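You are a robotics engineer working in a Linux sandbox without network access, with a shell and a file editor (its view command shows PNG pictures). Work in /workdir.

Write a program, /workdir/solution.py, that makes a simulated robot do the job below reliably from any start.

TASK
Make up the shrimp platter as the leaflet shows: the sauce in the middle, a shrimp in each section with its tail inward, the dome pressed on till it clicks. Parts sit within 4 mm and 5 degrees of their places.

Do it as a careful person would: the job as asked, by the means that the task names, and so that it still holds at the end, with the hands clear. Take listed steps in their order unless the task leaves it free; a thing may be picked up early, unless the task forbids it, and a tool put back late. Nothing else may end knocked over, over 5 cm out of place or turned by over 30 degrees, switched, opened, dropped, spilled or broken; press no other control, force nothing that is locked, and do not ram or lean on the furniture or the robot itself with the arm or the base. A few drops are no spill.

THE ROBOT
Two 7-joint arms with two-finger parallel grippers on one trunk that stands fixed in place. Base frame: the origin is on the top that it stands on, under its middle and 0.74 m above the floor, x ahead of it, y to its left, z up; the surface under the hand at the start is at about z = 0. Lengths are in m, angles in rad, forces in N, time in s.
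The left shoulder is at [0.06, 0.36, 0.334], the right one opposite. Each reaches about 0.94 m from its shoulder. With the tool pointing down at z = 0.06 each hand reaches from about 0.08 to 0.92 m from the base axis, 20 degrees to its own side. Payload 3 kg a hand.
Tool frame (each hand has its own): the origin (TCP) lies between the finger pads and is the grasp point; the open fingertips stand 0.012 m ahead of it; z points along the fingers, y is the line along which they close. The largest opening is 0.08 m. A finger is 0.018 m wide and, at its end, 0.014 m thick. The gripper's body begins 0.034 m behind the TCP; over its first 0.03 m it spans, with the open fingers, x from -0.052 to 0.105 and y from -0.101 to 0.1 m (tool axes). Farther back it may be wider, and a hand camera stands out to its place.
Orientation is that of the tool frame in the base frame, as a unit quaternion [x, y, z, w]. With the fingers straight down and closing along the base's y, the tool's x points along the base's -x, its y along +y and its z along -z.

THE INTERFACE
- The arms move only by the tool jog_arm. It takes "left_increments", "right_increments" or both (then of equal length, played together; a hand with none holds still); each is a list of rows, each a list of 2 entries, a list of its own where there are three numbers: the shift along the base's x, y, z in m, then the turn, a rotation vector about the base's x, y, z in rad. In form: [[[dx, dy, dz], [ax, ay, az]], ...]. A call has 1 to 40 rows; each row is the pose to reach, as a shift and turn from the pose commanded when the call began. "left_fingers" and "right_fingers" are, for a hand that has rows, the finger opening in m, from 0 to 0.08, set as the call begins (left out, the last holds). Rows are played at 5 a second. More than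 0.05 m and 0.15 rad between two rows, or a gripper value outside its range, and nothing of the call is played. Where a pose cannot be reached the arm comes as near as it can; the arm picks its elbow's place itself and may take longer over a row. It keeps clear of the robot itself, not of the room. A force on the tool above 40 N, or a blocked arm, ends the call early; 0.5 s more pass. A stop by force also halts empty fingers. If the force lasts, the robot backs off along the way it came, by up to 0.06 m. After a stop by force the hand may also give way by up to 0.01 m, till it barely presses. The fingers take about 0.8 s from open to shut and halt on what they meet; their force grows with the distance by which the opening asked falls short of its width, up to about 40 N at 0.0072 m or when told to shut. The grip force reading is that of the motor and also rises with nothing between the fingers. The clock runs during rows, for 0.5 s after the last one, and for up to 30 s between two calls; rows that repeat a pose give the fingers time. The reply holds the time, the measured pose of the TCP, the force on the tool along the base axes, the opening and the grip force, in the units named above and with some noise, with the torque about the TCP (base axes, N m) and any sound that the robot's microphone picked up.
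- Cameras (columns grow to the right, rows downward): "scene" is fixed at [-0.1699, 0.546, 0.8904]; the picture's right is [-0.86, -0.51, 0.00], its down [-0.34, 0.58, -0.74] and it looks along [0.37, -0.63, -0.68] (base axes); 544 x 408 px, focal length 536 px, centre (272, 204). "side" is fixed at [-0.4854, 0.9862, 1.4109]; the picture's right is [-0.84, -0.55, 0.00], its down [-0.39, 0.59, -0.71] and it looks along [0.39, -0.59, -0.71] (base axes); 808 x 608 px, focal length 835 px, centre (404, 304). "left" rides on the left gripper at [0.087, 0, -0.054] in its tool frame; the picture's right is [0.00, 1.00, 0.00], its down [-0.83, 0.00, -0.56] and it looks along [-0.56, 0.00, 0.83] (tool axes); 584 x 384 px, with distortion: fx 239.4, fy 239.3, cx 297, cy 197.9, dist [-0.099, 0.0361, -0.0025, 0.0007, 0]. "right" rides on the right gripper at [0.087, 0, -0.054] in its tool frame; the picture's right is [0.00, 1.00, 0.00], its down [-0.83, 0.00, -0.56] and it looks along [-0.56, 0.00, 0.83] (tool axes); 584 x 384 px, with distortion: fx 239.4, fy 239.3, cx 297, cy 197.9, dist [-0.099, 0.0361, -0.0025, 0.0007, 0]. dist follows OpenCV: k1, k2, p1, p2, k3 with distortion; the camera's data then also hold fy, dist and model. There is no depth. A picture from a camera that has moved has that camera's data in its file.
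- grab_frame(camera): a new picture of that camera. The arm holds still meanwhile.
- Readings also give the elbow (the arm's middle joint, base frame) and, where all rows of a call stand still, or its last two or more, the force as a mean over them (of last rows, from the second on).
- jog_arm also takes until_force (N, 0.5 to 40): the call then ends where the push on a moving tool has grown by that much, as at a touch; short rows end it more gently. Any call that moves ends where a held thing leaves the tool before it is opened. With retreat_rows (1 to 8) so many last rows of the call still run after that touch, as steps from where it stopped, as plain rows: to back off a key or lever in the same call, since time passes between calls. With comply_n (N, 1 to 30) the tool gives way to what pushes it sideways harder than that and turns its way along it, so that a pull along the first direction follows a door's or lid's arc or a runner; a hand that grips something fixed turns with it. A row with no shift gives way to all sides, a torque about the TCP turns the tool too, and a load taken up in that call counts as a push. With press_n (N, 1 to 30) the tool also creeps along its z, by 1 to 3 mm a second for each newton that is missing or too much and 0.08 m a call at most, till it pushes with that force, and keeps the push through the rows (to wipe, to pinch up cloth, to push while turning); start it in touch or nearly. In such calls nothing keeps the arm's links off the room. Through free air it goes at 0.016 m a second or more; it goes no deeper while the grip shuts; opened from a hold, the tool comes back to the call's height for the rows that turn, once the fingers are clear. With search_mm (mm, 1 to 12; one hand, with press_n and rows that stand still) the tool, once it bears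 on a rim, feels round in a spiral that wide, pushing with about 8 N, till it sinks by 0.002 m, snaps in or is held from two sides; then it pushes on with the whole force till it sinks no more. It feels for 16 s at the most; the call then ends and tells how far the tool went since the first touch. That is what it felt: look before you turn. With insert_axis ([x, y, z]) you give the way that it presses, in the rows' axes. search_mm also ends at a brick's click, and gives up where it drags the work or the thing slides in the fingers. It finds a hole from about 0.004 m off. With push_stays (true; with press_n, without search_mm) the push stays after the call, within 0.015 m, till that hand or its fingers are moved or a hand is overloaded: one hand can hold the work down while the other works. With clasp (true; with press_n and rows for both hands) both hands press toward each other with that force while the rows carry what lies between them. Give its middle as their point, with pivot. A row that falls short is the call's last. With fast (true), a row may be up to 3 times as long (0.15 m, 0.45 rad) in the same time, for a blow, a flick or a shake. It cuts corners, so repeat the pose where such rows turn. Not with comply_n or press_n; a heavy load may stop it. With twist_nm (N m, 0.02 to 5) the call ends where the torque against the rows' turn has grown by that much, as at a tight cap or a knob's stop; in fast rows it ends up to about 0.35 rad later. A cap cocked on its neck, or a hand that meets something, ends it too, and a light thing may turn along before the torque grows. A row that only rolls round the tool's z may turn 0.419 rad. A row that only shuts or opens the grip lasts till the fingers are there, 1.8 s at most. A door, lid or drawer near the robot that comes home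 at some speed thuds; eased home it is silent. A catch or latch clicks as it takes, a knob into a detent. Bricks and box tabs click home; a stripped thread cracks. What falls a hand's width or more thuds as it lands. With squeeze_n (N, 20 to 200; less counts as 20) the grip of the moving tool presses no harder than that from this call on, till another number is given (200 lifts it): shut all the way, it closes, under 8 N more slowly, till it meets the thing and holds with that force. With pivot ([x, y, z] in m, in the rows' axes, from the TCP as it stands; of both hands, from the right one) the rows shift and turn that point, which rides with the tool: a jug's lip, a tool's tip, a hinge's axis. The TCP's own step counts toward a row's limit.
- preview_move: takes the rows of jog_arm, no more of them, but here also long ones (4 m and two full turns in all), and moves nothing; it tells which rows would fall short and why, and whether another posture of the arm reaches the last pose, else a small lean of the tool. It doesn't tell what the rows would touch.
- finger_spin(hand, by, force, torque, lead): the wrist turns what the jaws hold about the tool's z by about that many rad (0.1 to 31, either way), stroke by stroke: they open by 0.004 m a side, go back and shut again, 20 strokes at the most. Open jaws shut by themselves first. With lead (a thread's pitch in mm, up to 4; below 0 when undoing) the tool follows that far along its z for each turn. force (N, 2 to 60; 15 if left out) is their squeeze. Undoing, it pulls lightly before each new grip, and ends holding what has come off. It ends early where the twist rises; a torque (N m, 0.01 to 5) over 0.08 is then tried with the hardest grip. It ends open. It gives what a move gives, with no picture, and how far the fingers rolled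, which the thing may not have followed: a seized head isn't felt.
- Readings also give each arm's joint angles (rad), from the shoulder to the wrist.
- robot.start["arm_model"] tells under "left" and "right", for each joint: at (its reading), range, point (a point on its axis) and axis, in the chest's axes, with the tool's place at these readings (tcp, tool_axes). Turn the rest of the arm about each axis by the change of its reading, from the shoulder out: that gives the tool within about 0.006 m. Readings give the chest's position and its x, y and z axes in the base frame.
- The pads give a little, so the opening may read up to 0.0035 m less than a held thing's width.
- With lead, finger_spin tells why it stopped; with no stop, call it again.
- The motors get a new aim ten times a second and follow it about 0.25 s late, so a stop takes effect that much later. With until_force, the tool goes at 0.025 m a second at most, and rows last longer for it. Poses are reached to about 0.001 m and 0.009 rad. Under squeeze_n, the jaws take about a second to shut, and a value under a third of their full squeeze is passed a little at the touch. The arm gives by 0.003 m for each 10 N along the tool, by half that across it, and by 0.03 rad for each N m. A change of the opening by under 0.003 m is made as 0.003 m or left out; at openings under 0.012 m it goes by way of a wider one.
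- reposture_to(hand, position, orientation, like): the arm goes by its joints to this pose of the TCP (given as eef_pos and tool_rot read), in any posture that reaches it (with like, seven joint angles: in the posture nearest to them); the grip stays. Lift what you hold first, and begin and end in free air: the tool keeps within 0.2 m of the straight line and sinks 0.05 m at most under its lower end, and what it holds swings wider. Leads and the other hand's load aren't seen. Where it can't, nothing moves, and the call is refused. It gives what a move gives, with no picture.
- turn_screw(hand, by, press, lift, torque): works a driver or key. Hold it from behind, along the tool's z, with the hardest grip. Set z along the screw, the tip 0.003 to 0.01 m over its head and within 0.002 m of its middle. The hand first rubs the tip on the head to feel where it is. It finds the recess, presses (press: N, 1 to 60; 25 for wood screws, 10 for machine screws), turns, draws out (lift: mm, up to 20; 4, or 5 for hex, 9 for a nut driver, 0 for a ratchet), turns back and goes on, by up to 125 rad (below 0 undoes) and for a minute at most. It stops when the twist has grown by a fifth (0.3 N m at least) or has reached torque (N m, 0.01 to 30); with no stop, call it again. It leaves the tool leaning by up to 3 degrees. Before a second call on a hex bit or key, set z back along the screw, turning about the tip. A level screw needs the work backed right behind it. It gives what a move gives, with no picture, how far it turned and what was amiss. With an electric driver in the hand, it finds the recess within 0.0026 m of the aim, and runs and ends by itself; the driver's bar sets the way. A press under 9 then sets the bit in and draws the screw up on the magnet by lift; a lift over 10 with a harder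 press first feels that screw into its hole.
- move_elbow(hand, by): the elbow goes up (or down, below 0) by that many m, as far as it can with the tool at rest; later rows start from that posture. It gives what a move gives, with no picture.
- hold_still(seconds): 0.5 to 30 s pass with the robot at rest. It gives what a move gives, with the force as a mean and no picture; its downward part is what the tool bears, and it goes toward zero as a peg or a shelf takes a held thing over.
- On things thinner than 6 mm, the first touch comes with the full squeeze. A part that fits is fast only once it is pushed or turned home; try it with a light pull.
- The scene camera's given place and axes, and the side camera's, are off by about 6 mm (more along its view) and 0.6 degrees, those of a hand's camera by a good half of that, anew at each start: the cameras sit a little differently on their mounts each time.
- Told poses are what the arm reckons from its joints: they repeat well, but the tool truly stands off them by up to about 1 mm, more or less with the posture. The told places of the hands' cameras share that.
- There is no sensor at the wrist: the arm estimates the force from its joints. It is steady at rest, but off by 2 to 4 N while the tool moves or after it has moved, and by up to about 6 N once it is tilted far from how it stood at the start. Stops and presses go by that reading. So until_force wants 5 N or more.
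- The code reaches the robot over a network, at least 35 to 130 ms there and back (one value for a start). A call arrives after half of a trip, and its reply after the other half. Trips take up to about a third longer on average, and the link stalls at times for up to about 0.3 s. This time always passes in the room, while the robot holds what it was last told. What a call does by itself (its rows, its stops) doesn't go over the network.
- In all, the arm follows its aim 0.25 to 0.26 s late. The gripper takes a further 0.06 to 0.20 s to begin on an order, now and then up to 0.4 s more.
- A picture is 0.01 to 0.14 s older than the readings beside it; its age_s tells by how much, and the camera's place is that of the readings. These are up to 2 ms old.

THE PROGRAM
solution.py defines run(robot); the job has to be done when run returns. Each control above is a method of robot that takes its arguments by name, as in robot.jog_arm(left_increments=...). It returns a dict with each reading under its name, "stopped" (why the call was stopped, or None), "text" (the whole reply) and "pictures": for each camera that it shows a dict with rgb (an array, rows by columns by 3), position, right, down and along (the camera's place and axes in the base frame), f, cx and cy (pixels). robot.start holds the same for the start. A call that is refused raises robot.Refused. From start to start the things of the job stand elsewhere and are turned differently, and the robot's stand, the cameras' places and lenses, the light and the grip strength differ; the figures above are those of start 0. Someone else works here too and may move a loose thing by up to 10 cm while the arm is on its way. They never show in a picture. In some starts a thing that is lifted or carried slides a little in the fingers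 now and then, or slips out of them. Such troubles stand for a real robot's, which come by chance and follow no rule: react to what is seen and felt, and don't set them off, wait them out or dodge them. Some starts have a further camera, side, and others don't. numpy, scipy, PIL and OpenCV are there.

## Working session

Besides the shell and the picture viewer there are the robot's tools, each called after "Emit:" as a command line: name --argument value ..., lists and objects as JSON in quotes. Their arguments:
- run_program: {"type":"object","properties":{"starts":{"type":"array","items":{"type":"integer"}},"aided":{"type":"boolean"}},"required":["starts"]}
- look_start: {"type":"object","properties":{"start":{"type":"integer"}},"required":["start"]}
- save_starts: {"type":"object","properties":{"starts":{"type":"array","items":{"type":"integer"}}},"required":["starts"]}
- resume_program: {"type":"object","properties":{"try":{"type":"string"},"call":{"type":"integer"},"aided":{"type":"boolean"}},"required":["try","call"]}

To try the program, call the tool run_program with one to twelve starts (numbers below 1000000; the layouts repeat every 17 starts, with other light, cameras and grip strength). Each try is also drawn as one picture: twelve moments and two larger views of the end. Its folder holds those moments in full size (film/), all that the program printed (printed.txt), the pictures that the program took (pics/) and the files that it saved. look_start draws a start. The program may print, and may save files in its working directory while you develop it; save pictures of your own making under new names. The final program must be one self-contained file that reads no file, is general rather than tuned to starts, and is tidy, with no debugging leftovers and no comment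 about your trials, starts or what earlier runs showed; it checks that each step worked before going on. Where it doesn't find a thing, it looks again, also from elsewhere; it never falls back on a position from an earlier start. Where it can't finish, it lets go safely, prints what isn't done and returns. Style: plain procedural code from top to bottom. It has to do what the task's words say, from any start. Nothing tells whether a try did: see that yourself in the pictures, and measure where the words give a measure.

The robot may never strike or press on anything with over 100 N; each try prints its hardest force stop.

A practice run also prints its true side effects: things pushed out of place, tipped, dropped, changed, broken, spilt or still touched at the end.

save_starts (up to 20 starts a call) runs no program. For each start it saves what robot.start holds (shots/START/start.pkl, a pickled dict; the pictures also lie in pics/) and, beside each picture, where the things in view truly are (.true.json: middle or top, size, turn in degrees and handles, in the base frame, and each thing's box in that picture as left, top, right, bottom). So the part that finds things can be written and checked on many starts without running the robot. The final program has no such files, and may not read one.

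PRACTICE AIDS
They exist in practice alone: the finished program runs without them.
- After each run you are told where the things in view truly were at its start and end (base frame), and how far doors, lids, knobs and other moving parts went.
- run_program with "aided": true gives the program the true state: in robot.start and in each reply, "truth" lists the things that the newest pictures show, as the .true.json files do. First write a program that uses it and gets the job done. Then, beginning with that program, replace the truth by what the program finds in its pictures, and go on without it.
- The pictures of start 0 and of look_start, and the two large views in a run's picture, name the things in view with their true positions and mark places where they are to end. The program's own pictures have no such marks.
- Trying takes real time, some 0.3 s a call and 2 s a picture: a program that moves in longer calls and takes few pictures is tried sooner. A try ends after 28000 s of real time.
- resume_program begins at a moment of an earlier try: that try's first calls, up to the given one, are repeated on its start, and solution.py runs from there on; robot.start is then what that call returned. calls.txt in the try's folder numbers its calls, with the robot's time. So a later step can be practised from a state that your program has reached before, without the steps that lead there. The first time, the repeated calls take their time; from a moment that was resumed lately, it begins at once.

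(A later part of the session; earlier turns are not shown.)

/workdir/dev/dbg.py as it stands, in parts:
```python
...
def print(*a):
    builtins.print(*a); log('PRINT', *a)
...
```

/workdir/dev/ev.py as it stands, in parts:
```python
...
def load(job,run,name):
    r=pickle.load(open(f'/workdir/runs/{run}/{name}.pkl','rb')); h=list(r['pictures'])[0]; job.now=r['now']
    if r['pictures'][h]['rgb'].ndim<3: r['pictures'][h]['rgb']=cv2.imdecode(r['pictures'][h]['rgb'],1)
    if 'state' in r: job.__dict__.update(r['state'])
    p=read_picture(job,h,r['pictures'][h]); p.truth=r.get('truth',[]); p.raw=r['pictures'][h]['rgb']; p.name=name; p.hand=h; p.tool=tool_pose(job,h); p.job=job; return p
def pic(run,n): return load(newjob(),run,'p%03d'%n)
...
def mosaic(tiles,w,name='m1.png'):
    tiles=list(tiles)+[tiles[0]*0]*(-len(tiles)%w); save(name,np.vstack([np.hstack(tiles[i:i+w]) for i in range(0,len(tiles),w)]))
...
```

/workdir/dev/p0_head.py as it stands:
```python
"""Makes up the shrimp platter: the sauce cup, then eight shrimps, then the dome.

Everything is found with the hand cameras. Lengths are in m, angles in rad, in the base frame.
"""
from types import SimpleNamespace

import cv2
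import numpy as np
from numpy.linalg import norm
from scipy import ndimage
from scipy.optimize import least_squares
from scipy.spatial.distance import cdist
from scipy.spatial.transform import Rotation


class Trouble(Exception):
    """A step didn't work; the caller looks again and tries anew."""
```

View /workdir/runs/018_start2/film/09_747s.png

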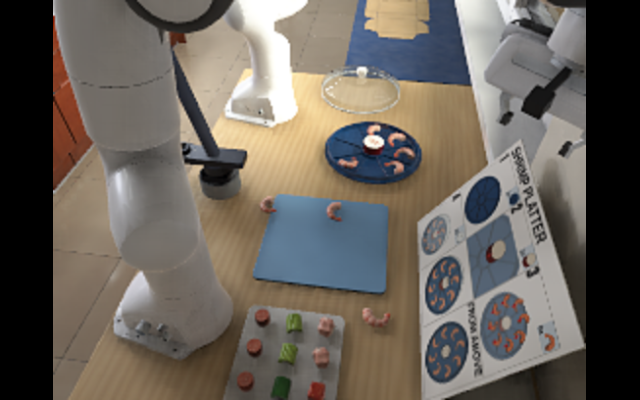

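```bash
cd /workdir/dev; cat p4_find.py
```

```text
# ---------------------------------------------------------------- finding the things

def grid(middle, half, cell):
    """x, y of the cells of a map."""
    xs, ys = (np.arange(m - h, m + h + cell / 2, cell) for m, h in zip(middle, half))
    return np.stack(np.meshgrid(xs, ys, indexing='ij'), -1)


TABLE_CELL = 0.002
TABLE = grid((0.35, 0.06), (0.39, 0.74), TABLE_CELL)


def plan_view(pictures, tone, cells, height):
    """A tone on a level plane, and where it was seen; steep views count most."""
    P = np.dstack([cells, np.full(cells.shape[:2], height)])
    total = weights = 0
    for picture in pictures:
        uv = project(picture, P)
        rays = P - picture.position
        weight = (pixels(picture.free, uv) > 0.99) * (rays[..., 2] / norm(rays, axis=2)) ** 16
        total = total + weight * pixels(getattr(picture, tone), uv)
        weights = weights + weight
    return (total / (weights + 1e-12)).astype(np.float32), weights > 1e-6


def match(view, seen, inside, around, faint):
    """How well a view is high on one mask and low on the other, from -1 to 1; contrast under faint counts less."""
    def mean(image, mask):
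        return cv2.filter2D(image, -1, (mask / mask.sum()).astype(np.float32), borderType=cv2.BORDER_CONSTANT)
    high, low = mean(view, inside), mean(view, around)
    spread = (mean(view ** 2, inside) + mean(view ** 2, around)) / 2 - ((high + low) / 2) ** 2
    score = (high - low) / 2 / np.sqrt(np.maximum(spread, 0) + faint ** 2)
    return score * (mean(seen.astype(np.float32), inside | around) > 0.8)


def band(inner, outer, size, cell):
    radius = norm(grid((0, 0), [cell * round(size / cell)] * 2, cell), axis=2)
    return (radius >= inner) & (radius < outer)


def best_cell(score, cells):
    return cells[np.unravel_index(score.argmax(), score.shape)], score.max()


def level_pose(xy, z=0.0, yaw=0.0):
    return np.array([xy[0], xy[1], z, yaw, 0, 0])


def on_table(job, cells):
    """The cells that lie before the leaflet and the wall and beside the robot."""
    clear = room_gap(job, np.dstack([cells, np.zeros(cells.shape[:2])])) > 0.008
    return clear & (np.hypot(cells[..., 0] - 0.06, abs(cells[..., 1]) - 0.36) > 0.1) & (norm(cells, axis=2) > 0.055)


def find_leaflet(job, pictures):
    """The foot of the leaflet: a straight edge from wood to paper, 0.42 m long."""
    blue, seen = plan_view(pictures, 'blue', TABLE, 0.0)
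    paper = np.float32((blue > 0.2) & (blue < 0.8)) - np.float32(blue > 0.8) * 0.5
    best = (0.5, None)
    for yaw in np.radians(np.arange(-8, 8.1, 1)):
        x, y = np.moveaxis(grid((0, 0), (0.06, 0.26), TABLE_CELL) @ about('z', yaw)[:2, :2], 2, 0)
        inside = (x >= 0) & (x < 0.012) & (abs(y) < 0.21)
        around = (x > -0.012) & (x < 0.012) & (abs(y) < 0.25) & ~inside
        xy, score = best_cell(match(paper, seen, inside, around, 0.1) * (TABLE[..., 0] > 0.35) * (TABLE[..., 1] > -0.55), TABLE)
        if score > best[0]:
            best = score, SimpleNamespace(foot=np.r_[xy, 0], yaw=yaw, half_width=0.215)
    return best[1]


def spot_platter(job, pictures):
    cells = TABLE[::2, ::2]
    blue, seen = plan_view(pictures, 'blue', cells, 0.014)
    score = match(np.clip(blue, 0, 1.5), seen, band(0.1, 0.13, 0.16, 0.004), band(0.138, 0.155, 0.16, 0.004), 0.5)
    xy, score = best_cell(score * on_table(job, cells), cells)
    if score < 0.5:
        raise Trouble('the platter is not seen')
    return level_pose(xy)


def section_angle(pictures, platter):
    """The direction of one of the platter's sections: halfway between two ribs."""
    angle = np.radians(np.arange(0, 360, 0.25))
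    ring = np.c_[np.cos(angle), np.sin(angle), 0 * angle]
    P = platter[:3] + np.arange(0.045, 0.112, 0.002)[:, None, None] * ring + 0.0105 * UP
    profile = 0
    for picture in pictures:
        uv = project(picture, P)
        light = np.log(pixels(picture.rgb, uv).sum(2) + 20)
        plain = (pixels(picture.free, uv) > 0.99) & (pixels(picture.blue, uv) > 0.8)
        plain = ndimage.minimum_filter(plain, (3, 21), mode='wrap')
        slope = np.minimum(abs(np.roll(light, 1, 1) - np.roll(light, -1, 1)), 0.15) * plain
        profile = profile + slope.reshape(-1, 180).sum(0) / (plain.reshape(-1, 180).sum(0) + 10)
    return angle[ndimage.gaussian_filter1d(profile, 6, mode='wrap').argmax()] - np.pi / 8


def calibrate(job, pictures, platter):
    """Finds how the cameras sit on the hands, from the platter's outline in views from several sides."""
    platter = platter.copy()
    mounts = [job.mount[hand] for hand in SIDE]
    expected = np.array([0.002, 0.002, 0.004, 0.006, 0.006, 0.006])
    for reach in (10, 6, 3, 2):
        edges = [find_edges(picture, PLATTER, platter, reach) for picture in pictures]

        def errors(x):
            platter[:2], mounts[0][:], mounts[1][:] = x[:2], x[2:8], x[8:]
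            off = np.concatenate([misses(picture, platter, edge) for picture, edge in zip(pictures, edges)])
            return np.r_[0.25 * softened(off, 0.2 * reach), mounts[0] / expected, mounts[1] / expected]
        errors(least_squares(errors, np.r_[platter[:2], mounts[0], mounts[1]], x_scale=0.001, max_nfev=15).x)
    return platter


def bluer_than_wood(job, pictures, by):
    blue, seen = plan_view(pictures, 'blue', TABLE, 0.008)
    off_platter = norm(TABLE - job.platter[:2], axis=2) > 0.142
    return (cv2.medianBlur(blue, 5) > by) & seen & on_table(job, TABLE) & off_platter


def find_board(job, pictures):
    """The cutting board, as a rectangle."""
    patches, count = ndimage.label(ndimage.binary_opening(bluer_than_wood(job, pictures, 0.65), iterations=4))
    boxes = [cv2.minAreaRect(TABLE[patches == k + 1].astype(np.float32)) for k in range(count)]
    boxes = [box for box in boxes if norm(np.sort(box[1]) - [0.255, 0.28]) < 0.05]
    if not boxes:
        return None
    middle, size, turn = min(boxes, key=lambda box: norm(np.sort(box[1]) - [0.255, 0.28]))
    return SimpleNamespace(middle=np.array(middle), half=np.array(size) / 2, axes=about('z', np.radians(turn))[:2, :2])


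def find_clutter(job, pictures):
    """A map of what stands on the table and isn't part of the job."""
    other = bluer_than_wood(job, pictures, 0.25) & ~on_board(job.board, TABLE, 0.01)
    for thing in things(job):
        other &= norm(TABLE - thing.pose[:2], axis=2) > thing.kind.radius + 0.005
    return ndimage.binary_erosion(ndimage.binary_closing(other, iterations=10), iterations=4)


def on_board(board, xy, margin):
    return (abs((xy - board.middle) @ board.axes) < board.half + margin).all(-1)


def spot_cup(job, pictures, cells):
    white, seen = plan_view(pictures, 'white', cells, 0.042)
    score = match(white, seen, band(0.019, 0.026, 0.04, TABLE_CELL), band(0.03, 0.037, 0.04, TABLE_CELL), 0.1)
    xy, score = best_cell(score * on_table(job, cells), cells)
    return [SimpleNamespace(kind=A_CUP, pose=level_pose(xy, 0.006))] if score > 0.5 else []


def spot_dome(job, pictures, cells):
    beside = band(0.116, 0.122, 0.14, TABLE_CELL) | band(0.132, 0.138, 0.14, TABLE_CELL)
    best = (0.8, [])
    for height in (0, 0.014, 0.028):
        white, seen = plan_view(pictures, 'white', cells, height + 0.005)
        rim = match(np.clip(white - cv2.GaussianBlur(white, (0, 0), 4), -0.15, 0.15), seen,
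                    band(0.125, 0.129, 0.14, TABLE_CELL), beside, 0.01)
        white, seen = plan_view(pictures, 'white', cells, height + 0.08)
        knob = match(white, seen, band(0, 0.012, 0.03, TABLE_CELL), band(0.02, 0.028, 0.03, TABLE_CELL), 0.05)
        xy, score = best_cell((rim + ndimage.maximum_filter(knob, 3)) * on_table(job, cells), cells)
        if score > best[0]:
            best = score, [SimpleNamespace(kind=A_DOME, pose=level_pose(xy, height))]
    return best[1]


def plan_mask(shape, yaw):
    half = round(0.042 / TABLE_CELL)
    mask = np.zeros((2 * half + 1,) * 2, np.uint8)
    corners = ((shape.rings @ about('z', yaw).T)[..., 1::-1] / TABLE_CELL + half) * 16
    for k in range(len(corners) - 1):
        cv2.fillConvexPoly(mask, cv2.convexHull(corners[k:k + 2].reshape(-1, 2).astype(np.int32)), 1, shift=4)
    return mask > 0


def spot_shrimps(job, pictures, cells, least=0.55):
    """What looks like a shrimp, either side up, the best first."""
    pink, seen = plan_view(pictures, 'pink', cells, 0.012)
    pink = np.clip(cv2.GaussianBlur(pink, (0, 0), 0.8), -0.1, 0.2)
    ways = [(kind, yaw) for kind in (A_SHRIMP, AN_UPTURNED_SHRIMP) for yaw in np.radians(np.arange(0, 360, 10))]
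    score, way = np.zeros(pink.shape), np.zeros(pink.shape, int)
    for k, (kind, yaw) in enumerate(ways):
        mask = plan_mask(kind.shapes[0], yaw)
        around = (ndimage.distance_transform_edt(~mask) < 5) & ~ndimage.binary_dilation(mask)
        alike = match(pink, seen, ndimage.binary_erosion(mask), around, 0.03)
        way[alike > score] = k
        score = np.maximum(score, alike)
    score *= on_table(job, cells)
    found = []
    while score.max() > least:
        peak = np.unravel_index(score.argmax(), score.shape)
        kind, yaw = ways[way[peak]]
        found.append(SimpleNamespace(kind=kind, pose=level_pose(cells[peak], 0.005, yaw)))
        score[norm(cells - cells[peak], axis=2) < 0.028] = 0
    return found
```

```bash
cd /workdir/dev; cat > t1.py <<'E'
exec(open('ev.py').read())
mosaic([pic('018_start2',n).raw for n in range(58,64)],3)
E
python3 t1.py
```

```text
(no output)
```

View /workdir/dev/m1.png

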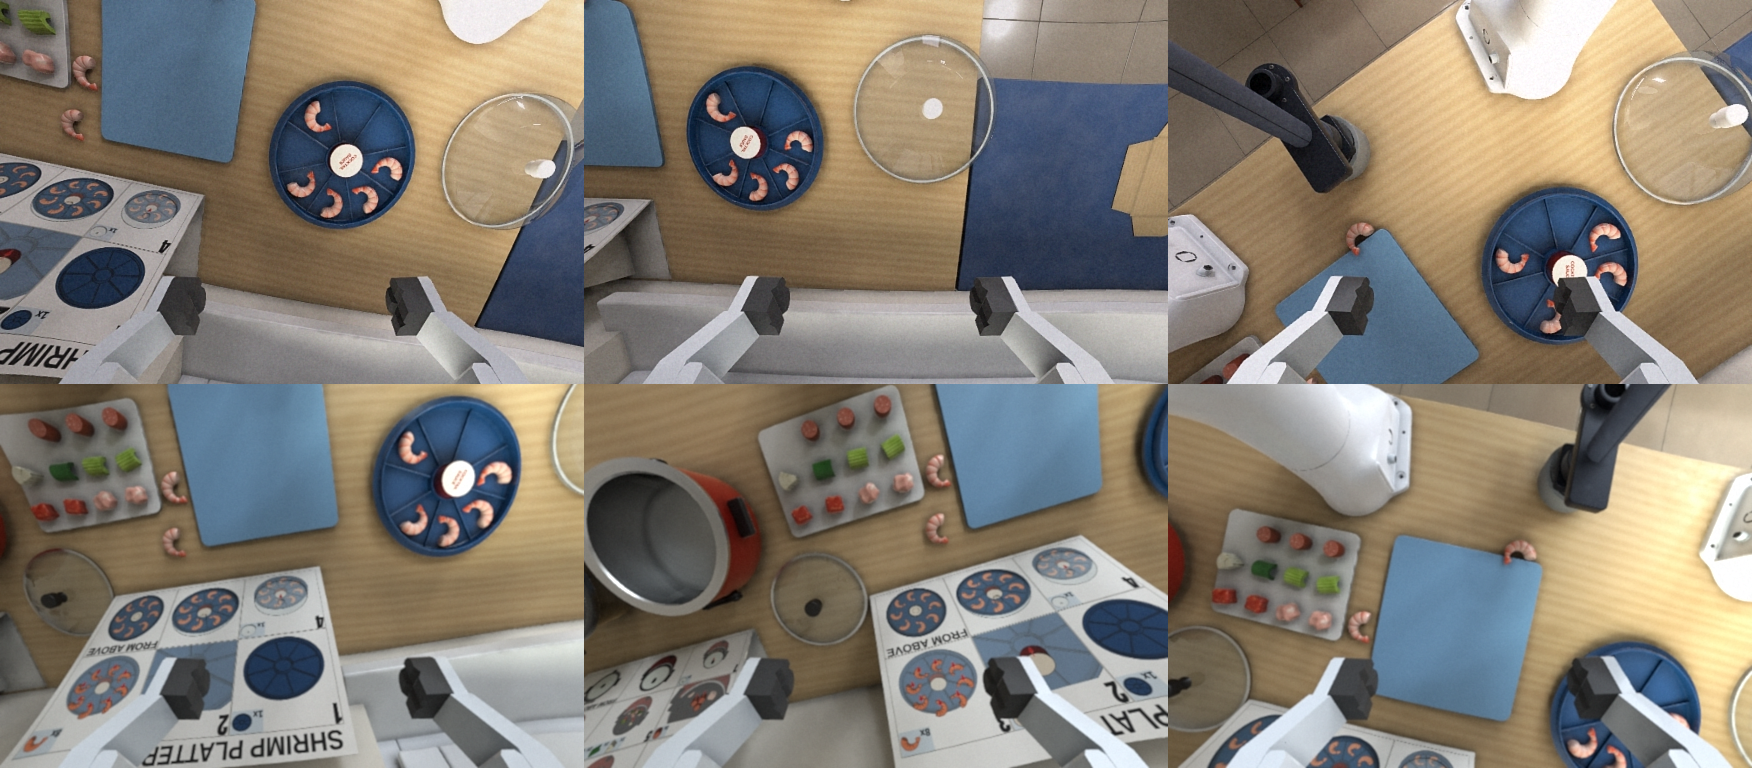

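```bash
cd /workdir/runs; grep "choose\|PRINT\|STOP\|SHORT\|REFUSED\|way cost\|found" 018_start0/log.txt | cut -c1-190; awk -F'[][]' '($2>=560)' 018_start0/log.txt | grep -v "choose\|PRINT" | cut -c1-170 | tail -42
```

```text
[52]  found 8 upturned 0 platter (0.3566 -0.0100 0.0000 y-1.2 l0.0) board [ 361. -307.] [282. 254.] mount [ 0.1 -0.1  5.9  0.4 -3.   3.4] [-2.5 -1.7  6.2  5.2  0.3  1.1]
[52] choose sauce cup (0.4840 -0.2160 0.0060 y0.0 l0.0) left place [ 0.   0.  21.5] op 76 dir 80 pitch 0 follow 0.26 cost 0.0 rise 0.0 t 0.6 [ 0.9  0.8  0.   1.5 -0.   0.9  0.8]
[80] choose shrimp (0.4120 -0.3060 0.0050 y140.0 l0.0) left place [-3.5  7.   7. ] op 30 dir -85 pitch 0 follow 0.26 cost 0.9 rise 1.5 t 0.5 [ 1.1  1.  -0.   1.2  0.   1.   0.5]
[110] choose shrimp (0.2580 -0.3260 0.0050 y20.0 l0.0) left place [-3.5  7.   7. ] op 30 dir -85 pitch 0 follow 0.26 cost 0.9 rise 1.5 t 0.4 [ 1.3  0.8  0.   1.5 -0.   0.8 -1.4]
[141] choose shrimp (0.4920 -0.3020 0.0050 y-180.0 l0.0) right place [-3.5  7.   7. ] op 30 dir -85 pitch 0 follow 0.26 cost 0.9 rise 1.5 t 0.5 [ 0.1  0.2  0.   2.6 -0.   0.4  0. ]
[174] choose shrimp (0.2680 -0.2100 0.0050 y110.0 l0.0) left place [-3.5  7.   7. ] op 30 dir -85 pitch 0 follow 0.26 cost 0.9 rise 1.5 t 0.4 [ 1.2  0.5 -0.   2.   0.   0.6  0.1]
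[206] choose shrimp (0.2640 -0.4220 0.0050 y-70.0 l0.0) left place [-3.5  7.   7. ] op 30 dir 95 pitch 8 follow 0.26 cost 2.3 rise 2.7 t 0.5 [ 1.3  1.  -0.   1.1 -0.   0.8  0.2]
[209]   REFUSED reposture_to it found no way there; nothing moved [ 1.3  1.  -0.   1.1 -0.   0.8  0.2]
[210]   REFUSED reposture_to it found no way there; nothing moved [ 1.3  1.  -0.   1.1 -0.   0.8  0.2]
[211]   REFUSED reposture_to it found no way there; nothing moved [ 1.3  1.  -0.   1.1 -0.   0.8  0.2]
[240] choose shrimp (0.4860 -0.4820 0.0050 y-30.0 l0.0) right place [-3.5  7.   7. ] op 30 dir 95 pitch 0 follow 0.26 cost 0.0 rise 0.0 t 0.4 [-0.3  0.2 -0.   2.6  0.   0.4  0.2]
[276] choose shrimp (0.1320 -0.2220 0.0050 y100.0 l0.0) left fetch [ 17. -17.   7.] op 31 dir 0 pitch -24 follow 0.26 cost 7.0 rise 0.0 t 1.0 [0.6 0.6 0.7 2.1 0.  0.6 1.4]
[305] choose shrimp (0.3400 -0.2400 0.0080 y35.5 l0.0) left place [-3.5  7.   7. ] op 30 dir 95 pitch 0 follow 0.26 cost 0.0 rise 0.0 t 0.5 [ 1.1  0.6  0.   1.8 -0.   0.7  1.9]
[337] choose shrimp (0.4186 -0.0700 0.0070 y-45.4 l0.0) left place [-3.5  7.   7. ] op 27 dir 95 pitch 0 follow 0.30 cost 1.5 rise 0.0 t 0.2 [ 1.1  0.4 -0.2  2.2 -0.   0.6  0.2]
[363] choose shrimp (0.4180 0.0517 0.0070 y43.0 l0.0) left place [-3.5  7.   7. ] op 27 dir 95 pitch 0 follow 0.30 cost 1.5 rise 0.0 t 0.2 [ 0.7  0.3 -0.   2.4  0.   0.6  1.6]
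[389] choose shrimp (0.3571 0.0770 0.0070 y86.9 l0.0) right place [-3.5  7.   7. ] op 27 dir 95 pitch 0 follow 0.30 cost 1.5 rise 0.0 t 0.2 [ 0.7  0.4  0.2  2.3  0.   0.6 -0.7]
[416] choose shrimp (0.1080 -0.1020 0.0050 y-100.0 l0.0) left place [-3.5  7.   7. ] op 30 dir 95 pitch 0 follow 0.26 cost 0.0 rise 0.0 t 0.5 [ 1.5  0.2 -0.   2.5  0.   0.4 -0.2]
[474] choose shrimp (0.2681 -0.0120 0.0070 y178.2 l0.0) left place [-3.5  7.   7. ] op 27 dir 95 pitch 0 follow 0.30 cost 1.5 rise 0.0 t 0.2 [ 0.8  0.2  0.2  2.7  0.1  0.2 -2.1]
[501] choose shrimp (0.3539 0.0744 0.0070 y90.0 l0.0) right place [-3.5  7.   7. ] op 27 dir 95 pitch 0 follow 0.30 cost 1.5 rise 0.0 t 0.2 [ 0.8  0.4  0.1  2.3  0.   0.6 -0.7]
[502]   REFUSED reposture_to it found no way there; nothing moved [-0.8 -0.5  0.   1.6  0.   2.3  0. ]
[559] choose dome (0.3460 0.3020 0.0000 y0.0 l0.0) right place [ 0.  0. 71.] op 56 dir 120 pitch 0 follow 0.26 cost 0.0 rise 0.0 t 0.8 [ 1.2  0.7 -0.   1.5  0.   0.9  0.6]
[575]   STOP reposture_to stopped (right hand): the held thing left the tool; the commanded pose is now th '' {'hand': 'right'}
[575] PRINT stopped (right hand): the held thing left the tool; the commanded pose is now the measured one; looking again
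[605] choose dome (0.3500 0.2440 0.0140 y0.0 l0.0) right place [ 0.  0. 71.] op 56 dir 180 pitch 0 follow 0.26 cost 0.0 rise 0.0 t 0.7 [ 1.1  0.6 -0.   1.7  0.   0.9 -0.4]
[628] PRINT the dome lay askew; looking again
[680]  found 8 upturned 0 platter (0.3567 -0.0102 0.0000 y-1.5 l0.0) board [ 358. -309.] [254. 276.] mount [ 0.4 -0.6  5.9 -1.1 -3.6  3.8] [-2.8 -1.9  6.3  4.9  1.   0.5]
[680] choose dome (0.3460 0.3040 0.0000 y0.0 l0.0) right place [ 0.  0. 71.] op 56 dir 150 pitch 0 follow 0.26 cost 0.0 rise 0.0 t 0.8 [ 1.2  0.7 -0.   1.4  0.   1.   0.1]
[709]   STOP jog_arm  'snap' {'press_n': 26, 'insert_axis': [0, 0, -1]}
[712]   SHORT 7.6 []
[714] PRINT The shrimp platter is made up and its dome has clicked home.
[714] PRINT VERDICT  cup 2.0 z25 1.4/0/0 2.1/-2/0 1.4/1/0 1.8/1/0 0.7/1/0 0.6/-1/0 3.3/-1/0 2.1/-1/0 dome 0.0 z56
[714] PRINT calls 714 pics 123 time 972 cpu 58
[565]  locate dome pic [97] (0.3467 0.3002 0.0000 y0.0 l0.0) moved 2.0 share 0.80 err [-0.3  1.2  0. ] yaw 0.0 tilt 0 
[568]  locate dome pic [98] (0.3463 0.3002 0.0000 y0.0 l0.0) moved 0.4 share 0.80 err [-0.7  1.2  0. ] yaw 0.0 tilt 0 
[571]  feel 0.3 [ 0.1  0.2 -0. ] z 79.5 F [ 1.1 -1.7  2.3]
[572]  fingers 20.0 -> 28.9  35 N
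[575]   STOP reposture_to stopped (right hand): the held thing left the tool; the commanded pose is now th '' {'hand': 'right'}
[577]  fingers 56.0 -> 56.0  0 N
[595]  fingers 80.0 -> 80.0  0 N
[610]  locate dome pic [105] (0.3512 0.2432 0.0073 y0.0 l2.7) moved 6.9 share 0.87 err [0.4 0.1 0.2] yaw 0.0 tilt 3 
[613]  locate dome pic [106] (0.3511 0.2432 0.0070 y0.0 l2.9) moved 0.2 share 0.83 err [ 0.3  0.3 -0. ] yaw 0.0 tilt 3 
[613]  locate dome pic [105, 106] (0.3511 0.2432 0.0071 y0.0 l2.8) moved 0.1 share 0.85  
[616]  feel 0.6 [0.1 0.6 0.1] z 86.5 F [ 1.5 -0.6  1.6]
[617]  fingers 20.0 -> 28.9  35 N
[626]  feel 0.7 [-0.1 -0.4 -0.8] z 80.2 F [ 0.8  0.1 -1. ]
[627]  fingers 56.0 -> 55.8  0 N
[646]  fingers 80.0 -> 79.8  0 N
[654] survey
[680]  platter pic [113, 114, 115, 116, 117, 118] (0.3567 -0.0102 0.0000 y0.0 l0.0) [0. 0.] share 1.00
[680]  locate sauce cup pic [113, 114, 115, 116, 117, 118] (0.3552 -0.0102 0.0070 y0.0 l0.0) moved 1.5 share 0.99  REL [-1.5 -0. ] 0.0
[680]  locate shrimp pic [113, 114, 115, 116, 117, 118] (0.2959 0.0511 0.0070 y134.0 l0.0) moved 2.3 share 0.91  REL [-0.2 -0.1] 0.5
[680]  locate shrimp pic [113, 114, 115, 116, 117, 118] (0.3561 0.0774 0.0070 y89.8 l0.0) moved 2.9 share 0.86  REL [1.1 0.9] 1.3
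[680]  locate shrimp pic [113, 114, 115, 116, 117, 118] (0.4163 0.0504 0.0070 y43.4 l0.0) moved 2.1 share 0.92  REL [-1.5  0.9] -0.1
[680]  locate shrimp pic [113, 114, 115, 116, 117, 118] (0.3569 -0.0970 0.0070 y-92.2 l0.0) moved 2.5 share 0.98  REL [0.3 0.6] -0.7
[680]  locate shrimp pic [113, 114, 115, 116, 117, 118] (0.2696 -0.0103 0.0070 y178.8 l0.0) moved 2.6 share 0.92  REL [0.6 0.4] 0.3
[680]  locate shrimp pic [113, 114, 115, 116, 117, 118] (0.4419 -0.0097 0.0070 y-0.3 l0.0) moved 2.0 share 0.95  REL [-1.3  0.7] 1.2
[680]  locate shrimp pic [113, 114, 115, 116, 117, 118] (0.2942 -0.0724 0.0070 y-138.6 l0.0) moved 2.7 share 0.96  REL [1.6 0.1] -2.1
[680]  locate shrimp pic [113, 114, 115, 116, 117, 118] (0.4164 -0.0729 0.0070 y-47.1 l0.0) moved 2.2 share 0.95  REL [ 0.1 -1.8] -0.6
[680]  found 8 upturned 0 platter (0.3567 -0.0102 0.0000 y-1.5 l0.0) board [ 358. -309.] [254. 276.] mount [ 0.4 -0.6  5.9 -1.1 -3.6  3.8] [-2.8 -1.9  6.3  4.9  1.   0.5]
[687]  locate dome pic [119] (0.3452 0.3036 0.0000 y0.0 l0.0) moved 0.9 share 0.81 err [-0.8  0.6  0. ] yaw 0.0 tilt 0 
[690]  locate dome pic [120] (0.3453 0.3035 0.0000 y0.0 l0.0) moved 0.1 share 0.71 err [-0.7  0.5  0. ] yaw 0.0 tilt 0 
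[693]  feel 0.6 [-0.1  0.3 -0.5] z 80.0 F [ 0.8 -1.   1.2]
[694]  fingers 20.0 -> 28.7  36 N
[705]  in hand pic 121 dome shift [0.3 0.1 0.3] turn 0.0 lean 0.6 share 0.86 gap 28.7 | before err [0.6 0.8 0. ] yaw 0.0 tilt 1 | after err [ 0.4  0.6 -0.3] yaw 0.0 tilt 
[705]  platter pic [121] (0.3564 -0.0107 0.0000 y-1.5 l0.0) [-0.2 -0.5] share 0.93
[708]  feel 1.3 [-0.   0.5 -1.7] z 96.2 F [1.6 0.2 0.3]
[709]   STOP jog_arm  'snap' {'press_n': 26, 'insert_axis': [0, 0, -1]}
[709]  press z [662.2, 93.8] [[1.2, 0.3, -0.5], [-3.3, -4.9, 24.5]]
[711]  fingers 56.0 -> 55.8  0 N
[712]   SHORT 7.6 []
[714]  locate dome pic [122] (0.3569 -0.0102 0.0137 y-0.4 l0.3) moved 2.1 share 0.82 err [-0.2  0.6 -0.3] yaw 0.0 tilt 0 REL [0.4 0.3] 0.0
```

```bash
cd /workdir; python3 - <<'E'
import json,glob
for s in range(17):
    T={}
    for f in glob.glob(f'shots/{s}/pics/*.true.json'):
        d=json.load(open(f)); d=d if isinstance(d,list) else d.get('things',d)
        for o in d:
            if 'leaflet' in o['name'] and 'shrimp' in o['name'] or 'blue shrimp' in o['name'] or 'dome' in o['name'] or 'blue cut' in o['name']: T[o['name'][-7:]]=[round(v,2) for v in o['centre'][:2]]
    print(s,T)
E
ls runs
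```

```text
0 {'platter': [0.36, -0.01], 'er dome': [0.35, 0.3], 'leaflet': [0.63, -0.39]}
1 {'platter': [0.54, 0.19], 'er dome': [0.28, 0.49], 'leaflet': [0.65, -0.19], 'g board': [0.36, -0.11]}
2 {'platter': [0.38, 0.19], 'er dome': [0.32, 0.51], 'leaflet': [0.59, -0.27], 'g board': [0.29, -0.14]}
3 {'platter': [0.27, 0.2], 'er dome': [0.35, 0.51], 'leaflet': [0.59, -0.27], 'g board': [0.31, -0.16]}
4 {'platter': [0.38, 0.08], 'er dome': [0.32, 0.42], 'leaflet': [0.65, -0.3], 'g board': [0.36, -0.21]}
5 {'platter': [0.36, 0.15], 'er dome': [0.33, 0.44], 'leaflet': [0.64, -0.2], 'g board': [0.34, -0.16]}
6 {'platter': [0.34, 0.17], 'er dome': [0.39, 0.5], 'leaflet': [0.64, -0.21], 'g board': [0.36, -0.11]}
7 {'platter': [0.32, 0.13], 'er dome': [0.41, 0.48], 'leaflet': [0.59, -0.25], 'g board': [0.31, -0.16]}
8 {'platter': [0.34, 0.28], 'er dome': [0.28, 0.59], 'leaflet': [0.64, -0.12], 'g board': [0.36, -0.01]}
9 {'platter': [0.37, 0.28], 'er dome': [0.27, 0.61], 'leaflet': [0.64, -0.11], 'g board': [0.36, -0.01]}
10 {'platter': [0.37, 0.08], 'er dome': [0.42, 0.39], 'leaflet': [0.64, -0.32], 'g board': [0.36, -0.21]}
11 {'platter': [0.41, 0.28], 'er dome': [0.35, 0.58], 'leaflet': [0.65, -0.11], 'g board': [0.36, -0.01]}
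12 {'platter': [0.26, 0.15], 'er dome': [0.3, 0.45], 'leaflet': [0.64, -0.32], 'g board': [0.36, -0.19]}
13 {'platter': [0.38, 0.14], 'er dome': [0.33, 0.45], 'leaflet': [0.64, -0.26], 'g board': [0.34, -0.17]}
14 {'platter': [0.35, 0.18], 'er dome': [0.42, 0.54], 'leaflet': [0.64, -0.21], 'g board': [0.38, -0.11]}
15 {'platter': [0.35, 0.29], 'er dome': [0.22, 0.59], 'leaflet': [0.64, -0.11], 'g board': [0.36, -0.01]}
16 {'platter': [0.37, 0.13], 'er dome': [0.43, 0.46], 'leaflet': [0.63, -0.2], 'g board': [0.36, -0.16]}
002_start5
003_start5
004_start3
005_start5
006_start0
006_start12
006_start13
006_start2
006_start4
006_start5
006_start6
006_start7
007_start7
008_start5
009_start1
009_start7
010_start1
010_start12
010_start16
010_start6
010_start7
010_start9
011_start7
012_start7
014_start107
014_start109
014_start114
014_start2
015_start0
016_start0
016_start7
017_start0
017_start2
018_start0
018_start2
```

```bash
cd /workdir/runs; awk -F'[][]' '($2>=80 && $2<=142) || ($2>=305 && $2<=416)|| ($2>=440 && $2<=560)' 018_start0/log.txt | grep -v "choose\|PRINT\|fingers 80" | sed 's/ locate shrimp pic/ LS/; s/platter pic/PP/; s/0\.0000 y/y/; s/ l0\.0)/)/; s/ tilt 0//g; s/| after.*//' | cut -c1-150
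```

```text
[80]  PP [15] (0.3563 -0.0109 y-1.2) [-0.2 -0.8] share 0.99
[80]  locate sauce cup pic [15] (0.3553 -0.0102 0.0070 y45.1) moved 1.1 share 1.00 err [ 0.3  0.8 -0. ] yaw 0.0 REL [-1.   0.6] 0.0
[84]  LS [16] (0.4124 -0.3056 0.0080 y139.4) moved 3.1 share 0.99 err [0.4 0.4 0. ] yaw 0.4 
[87]  LS [17] (0.4124 -0.3054 0.0080 y139.6) moved 0.2 share 0.99 err [0.4 0.6 0. ] yaw 0.6 
[90]  feel 0.7 [0.1 0.6 0.2] z 23.3 F [1.5 1.  0.1]
[91]  fingers 16.5 -> 19.9  19 N
[94]  in hand pic 18 shrimp shift [-0. -0.  0.] turn 0.0 lean 0.4 share 0.91 gap 19.9 | before err [ 0.1 -0.7  0.1] yaw -2.4 
[104]  in hand pic 19 shrimp shift [-0.  0.  0.] turn 0.0 lean 0.3 share 0.85 gap 19.8 | before err [-0.1  0.7 -0.8] yaw -2.3 tilt 1 
[104]  PP [19] (0.3566 -0.0108 y-1.2) [0.3 0.1] share 0.96
[106]  feel 1.3 [-1.1  0.  -0.7] z 26.7 F [ 2.1  1.7 -0.8]
[107]  fingers 26.0 -> 25.7  0 N
[110]  PP [20] (0.3566 -0.0109 y-1.2) [-0.  -0.1] share 0.94
[110]  LS [20] (0.4418 -0.0102 0.0070 y0.8) moved 4.5 share 0.97 err [-0.2 -0.2  0. ] yaw 0.8 REL [-1.3  0.5] 2.0
[115]  LS [21] (0.2589 -0.3262 0.0080 y15.1) moved 3.1 share 0.99 err [-0.1  0.8  0. ] yaw 0.1 
[118]  LS [22] (0.2591 -0.3264 0.0080 y14.8) moved 0.2 share 0.98 err [0.1 0.6 0. ] yaw -0.2 
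[121]  feel 0.4 [ 0.2 -0.2 -0.3] z 23.8 F [0.9 0.7 0. ]
[122]  fingers 16.5 -> 19.8  18 N
[125]  in hand pic 23 shrimp shift [-0. -0.  0.] turn 0.0 lean 0.5 share 0.95 gap 19.8 | before err [-0.4 -0.6  0. ] yaw 0.3 
[135]  in hand pic 24 shrimp shift [ 0. -0.  0.] turn 0.0 lean 0.2 share 0.77 gap 19.8 | before err [ 0.7 -1.4 -0.7] yaw 0.6 
[135]  PP [24] (0.3569 -0.0109 y-1.2) [ 0.3 -0. ] share 0.89
[137]  feel 0.6 [ 0.3  0.5 -0.1] z 26.2 F [ 1.9  0.3 -0.9]
[138]  fingers 26.0 -> 25.7  0 N
[141]  PP [25] (0.3567 -0.0106 y-1.2) [-0.2  0.3] share 0.97
[141]  LS [25] (0.4180 0.0517 0.0070 y43.0) moved 3.7 share 0.96 err [0.  0.7 0. ] yaw 1.0 REL [0.9 0.6] -0.8
[310]  LS [50] (0.3396 -0.2409 0.0080 y34.0) moved 1.0 share 0.99 err [-0.4  0.1  0. ] yaw 0.0 
[313]  LS [51] (0.3397 -0.2408 0.0080 y33.7) moved 0.2 share 0.97 err [-0.3  0.2  0. ] yaw -0.3 
[316]  feel 0.1 [0.  0.  0.1] z 23.4 F [ 0.7  2.1 -1. ]
[317]  fingers 16.5 -> 19.8  18 N
[320]  in hand pic 52 shrimp shift [0. 0. 0.] turn 0.0 lean 0.0 share 0.98 gap 19.8 | before err [-0.5 -0.7 -0.3] yaw 0.7 tilt 1 
[331]  in hand pic 53 shrimp shift [0. 0. 0.] turn 0.0 lean 0.5 share 0.96 gap 19.6 | before err [ 0.2  0.7 -0.9] yaw 0.9 tilt 2 
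[331]  PP [53] (0.3556 -0.0124 y-1.2) [-2.3 -1.4] share 0.87
[333]  feel 0.5 [ 0.1 -0.3  0.3] z 25.7 F [ 1.5  2.  -0.6]
[334]  fingers 26.0 -> 25.6  0 N
[337]  PP [54] (0.3556 -0.0124 y-1.2) [0. 0.] share 0.74
[337]  LS [54] (0.2940 -0.0730 0.0070 y-138.5) moved 3.2 share 0.98 err [-0.  1.  0.] yaw -0.5 REL [-0.  -0.8] -2.3
[342]  LS [55] (0.4186 -0.0706 0.0070 y-45.9) moved 0.6 share 0.99 err [0.6 0.4 0. ] yaw 0.1 REL [-0.9  3.2] 0.3
[345]  LS [56] (0.4186 -0.0707 0.0070 y-45.8) moved 0.1 share 0.98 err [0.6 0.3 0. ] yaw 0.2 REL [-0.8  3.2] 0.4
[349]  feel 1.7 [ 0.2 -1.  -1.4] z 23.8 F [0.  2.4 0.3]
[350]  fingers 16.5 -> 19.8  18 N
[353]  in hand pic 57 shrimp shift [0. 0. 0.] turn 0.0 lean 0.4 share 0.96 gap 19.8 | before err [ 0.   0.8 -0.8] yaw 0.5 tilt 2 
[357]  in hand pic 58 shrimp shift [-0.  0. -0.] turn 0.0 lean 0.4 share 0.98 gap 19.6 | before err [ 0.3  0.4 -1. ] yaw 0.0 tilt 2 
[357]  PP [58] (0.3556 -0.0124 y-1.2) [0. 0.] share 0.70
[359]  feel 0.1 [ 0.1 -0.1  0.1] z 23.7 F [ 1.5  2.2 -0.1]
[360]  fingers 26.0 -> 25.6  0 N
[363]  PP [59] (0.3556 -0.0124 y-1.2) [0. 0.] share 0.67
[363]  LS [59] (0.4165 -0.0734 0.0070 y-47.0) moved 0.3 share 0.99 err [0.5 0.6 0. ] yaw -0.0 REL [-0.4 -0.3] -0.8
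[368]  LS [60] (0.4180 0.0515 0.0070 y42.4) moved 0.2 share 0.99 err [0.  0.5 0. ] yaw 0.4 REL [2.8 1. ] -1.4
[371]  LS [61] (0.4180 0.0513 0.0070 y42.5) moved 0.2 share 0.96 err [-0.   0.3  0. ] yaw 0.5 REL [2.6 0.9] -1.3
[375]  feel 1.2 [-0.2 -0.1 -1.2] z 23.6 F [0.4 0.9 0.4]
[376]  fingers 16.5 -> 19.8  18 N
[379]  in hand pic 62 shrimp shift [ 0.  0. -0.] turn -0.0 lean 0.3 share 0.95 gap 19.6 | before err [ 0.5 -0.6 -1.2] yaw 0.1 tilt 1 
[383]  in hand pic 63 shrimp shift [ 0.  0. -0.] turn 0.0 lean 0.3 share 0.96 gap 19.6 | before err [ 0.4 -1.3  0.1] yaw 0.3 tilt 1 
[383]  PP [63] (0.3556 -0.0124 y-1.2) [0. 0.] share 0.53
[385]  feel 0.1 [ 0.  -0.  -0.1] z 24.2 F [1.8 0.8 0.9]
[386]  fingers 26.0 -> 25.6  0 N
[389]  PP [64] (0.3556 -0.0124 y-1.2) [0. 0.] share 0.71
[389]  LS [64] (0.4164 0.0499 0.0070 y43.5) moved 1.2 share 0.98 err [ 0.4 -0.1  0. ] yaw 0.5 REL [0.5 0.9] -0.2
[396]  LS [65] (0.3572 0.0772 0.0070 y87.0) moved 0.2 share 0.89 err [0.2 1.2 0. ] yaw -1.0 REL [ 3.1 -1.6] -1.8
[399]  LS [66] (0.3570 0.0771 0.0070 y86.9) moved 0.2 share 0.98 err [0.  1.1 0. ] yaw -1.1 REL [ 3.  -1.4] -1.9
[402]  feel 0.8 [ 0.2 -0.1 -0.8] z 23.2 F [-0.6  0.2  4.8]
[403]  fingers 16.5 -> 19.9  19 N
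[406]  in hand pic 67 shrimp shift [0. 0. 0.] turn 0.0 lean 0.3 share 0.94 gap 19.8 | before err [ 1.5  0.1 -0.6] yaw -1.6 tilt 1 
[410]  in hand pic 68 shrimp shift [0. 0. 0.] turn 0.0 lean 0.2 share 0.94 gap 19.8 | before err [ 1.7 -0.   0. ] yaw -2.1 tilt 1 
[410]  PP [68] (0.3556 -0.0124 y-1.2) [0. 0.] share 0.69
[412]  feel 0.4 [-0.1  0.3 -0.3] z 24.4 F [-0.4  0.6  2.9]
[413]  fingers 26.0 -> 25.7  0 N
[416]  PP [69] (0.3556 -0.0124 y-1.2) [0. 0.] share 0.84
[416]  LS [69] (0.3541 0.0745 0.0070 y89.7) moved 1.5 share 0.97 err [0.1 0.5 0. ] yaw -0.3 REL [0.3 1.4] 0.9
[440]  in hand pic 73 shrimp shift [ 0. -0.  0.] turn 0.0 lean 0.5 share 0.96 gap 19.8 | before err [ 1.2 -0.  -0.1] yaw -0.4 tilt 1 
[440]  PP [73] (0.3556 -0.0124 y-1.2) [0. 0.] share 0.78
[442]  feel 0.4 [-0.1  0.3 -0.3] z 26.3 F [ 1.8  1.4 -1.5]
[443]  fingers 26.0 -> 25.7  0 N
[446]  PP [74] (0.3556 -0.0124 y-1.2) [0. 0.] share 0.76
[446]  LS [74] (0.2682 -0.0124 0.0070 y178.1) moved 4.0 share 0.97 err [0.2 0.6 0. ] yaw -0.9 REL [ 0.9 -0. ] -0.7
[474]  PP [75, 76, 77, 78, 79, 80] (0.3566 -0.0101 y-1.2) [0.9 2.3] share 1.00
[474]  locate sauce cup pic [75, 76, 77, 78, 79, 80] (0.3550 -0.0102 0.0070 y45.1) moved 0.3 share 0.93  REL [-1.5 -0.1] 0.0
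[474]  LS [75, 76, 77, 78, 79, 80] (0.4418 -0.0096 0.0070 y-0.2) moved 0.6 share 0.93  REL [-1.3  0.7] 1.3
[474]  LS [75, 76, 77, 78, 79, 80] (0.4162 0.0505 0.0070 y43.3) moved 0.7 share 0.90  REL [-1.5  1. ] -0.2
[474]  LS [75, 76, 77, 78, 79, 80] (0.2957 0.0511 0.0070 y134.2) moved 0.4 share 0.81  REL [-0.2  0. ] 0.7
[474]  LS [75, 76, 77, 78, 79, 80] (0.3568 -0.0970 0.0070 y-92.1) moved 0.7 share 0.96  REL [0.3 0.5] -0.6
[474]  LS [75, 76, 77, 78, 79, 80] (0.2681 -0.0120 0.0070 y178.2) moved 0.4 share 0.91  REL [1.9 2.2] -0.3
[474]  LS [75, 76, 77, 78, 79, 80] (0.2941 -0.0723 0.0070 y-138.7) moved 0.7 share 0.93  REL [1.7 0.1] -2.2
[474]  LS [75, 76, 77, 78, 79, 80] (0.3539 0.0744 0.0070 y90.0) moved 0.3 share 0.84  REL [-2.1  2.9] 1.5
[474]  LS [75, 76, 77, 78, 79, 80] (0.4164 -0.0728 0.0070 y-47.1) moved 0.6 share 0.95  REL [ 0.1 -1.8] -0.6
[481]  LS [81] (0.2681 -0.0124 0.0070 y178.3) moved 0.4 share 0.98 err [0.1 0.6 0. ] yaw -0.7 REL [1.9 2.6] -0.2
[484]  LS [82] (0.2682 -0.0126 0.0070 y178.2) moved 0.2 share 0.97 err [0.2 0.4 0. ] yaw -0.8 REL [1.8 2.8] -0.3
[487]  feel 1.3 [-0.1  0.5 -1.2] z 23.7 F [-0.4  3.8  2.3]
[488]  fingers 16.5 -> 19.8  19 N
[491]  in hand pic 83 shrimp shift [-0.  0.  0.] turn 0.0 lean 0.5 share 0.95 gap 19.8 | before err [ 0.7  0.6 -0. ] yaw -0.4 tilt 1 
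[495]  in hand pic 84 shrimp shift [0. 0. 0.] turn 0.0 lean 0.5 share 0.92 gap 19.8 | before err [0.8 1.2 0.1] yaw -0.4 tilt 1 
[495]  PP [84] (0.3566 -0.0101 y-1.5) [0. 0.] share 0.74
[497]  feel 0.9 [-0.3  0.7 -0.5] z 24.8 F [ 0.8  0.5 -1.7]
[498]  fingers 26.0 -> 25.6  0 N
[501]  PP [85] (0.3566 -0.0101 y-1.5) [0. 0.] share 0.75
[501]  LS [85] (0.2694 -0.0108 0.0070 y178.7) moved 1.0 share 0.96 err [0.4 0.2 0. ] yaw -0.3 REL [0.6 0.9] 0.2
[502]   REFUSED reposture_to it found no way there; nothing moved [-0.8 -0.5  0.   1.6  0.   2.3  0. ]
[509]  LS [86] (0.3540 0.0747 0.0070 y89.7) moved 0.4 share 0.99 err [-0.   0.7  0. ] yaw -0.3 REL [-1.7  2.8] 1.2
[512]  LS [87] (0.3542 0.0747 0.0070 y89.6) moved 0.2 share 0.99 err [0.2 0.7 0. ] yaw -0.4 REL [-1.8  2.6] 1.1
[515]  feel 1.3 [ 0.1 -0.2 -1.3] z 23.7 F [0.6 0.1 4.1]
[516]  fingers 16.5 -> 19.8  19 N
[519]  in hand pic 88 shrimp shift [0. 0. 0.] turn 0.0 lean 0.5 share 0.90 gap 19.8 | before err [ 1.1  0.3 -1.5] yaw -2.5 tilt 4 
[523]  in hand pic 89 shrimp shift [0. 0. 0.] turn 0.0 lean 0.1 share 0.94 gap 19.6 | before err [ 1.5 -0.4 -0.4] yaw -1.9 tilt 3 
[523]  PP [89] (0.3566 -0.0101 y-1.5) [0. 0.] share 0.63
[525]  feel 0.5 [-0.3 -0.  -0.3] z 24.4 F [ 1.8 -0.1  1.3]
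[526]  fingers 26.0 -> 25.6  0 N
[529]  PP [90] (0.3566 -0.0101 y-1.5) [0. 0.] share 0.80
[529]  LS [90] (0.3563 0.0775 0.0070 y89.5) moved 1.1 share 0.96 err [0.3 0.5 0. ] yaw -0.5 REL [1.1 0.6] 1.0
[559]  PP [91, 92, 93, 94, 95, 96] (0.3566 -0.0101 y-1.5) [ 0. -0.] share 1.00
[559]  locate sauce cup pic [91, 92, 93, 94, 95, 96] (0.3552 -0.0102 0.0070 y45.1) moved 0.1 share 0.96  REL [-1.4 -0.1] 0.0
[559]  LS [91, 92, 93, 94, 95, 96] (0.4419 -0.0097 0.0070 y-0.1) moved 0.1 share 0.93  REL [-1.3  0.7] 1.4
[559]  LS [91, 92, 93, 94, 95, 96] (0.4164 0.0505 0.0070 y43.3) moved 0.2 share 0.92  REL [-1.4  0.9] -0.2
[559]  LS [91, 92, 93, 94, 95, 96] (0.2958 0.0511 0.0070 y134.0) moved 0.1 share 0.83  REL [-0.2 -0.1] 0.5
[559]  LS [91, 92, 93, 94, 95, 96] (0.3569 -0.0970 0.0070 y-92.3) moved 0.1 share 0.97  REL [0.4 0.5] -0.8
[559]  LS [91, 92, 93, 94, 95, 96] (0.2696 -0.0102 0.0070 y179.0) moved 0.5 share 0.91  REL [0.5 0.4] 0.5
[559]  LS [91, 92, 93, 94, 95, 96] (0.2941 -0.0724 0.0070 y-138.6) moved 0.1 share 0.95  REL [1.7 0.1] -2.1
[559]  LS [91, 92, 93, 94, 95, 96] (0.3561 0.0775 0.0070 y89.9) moved 0.2 share 0.85  REL [1.1 0.8] 1.4
[559]  LS [91, 92, 93, 94, 95, 96] (0.4165 -0.0729 0.0070 y-47.2) moved 0.2 share 0.95  REL [ 0.2 -1.8] -0.7
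```

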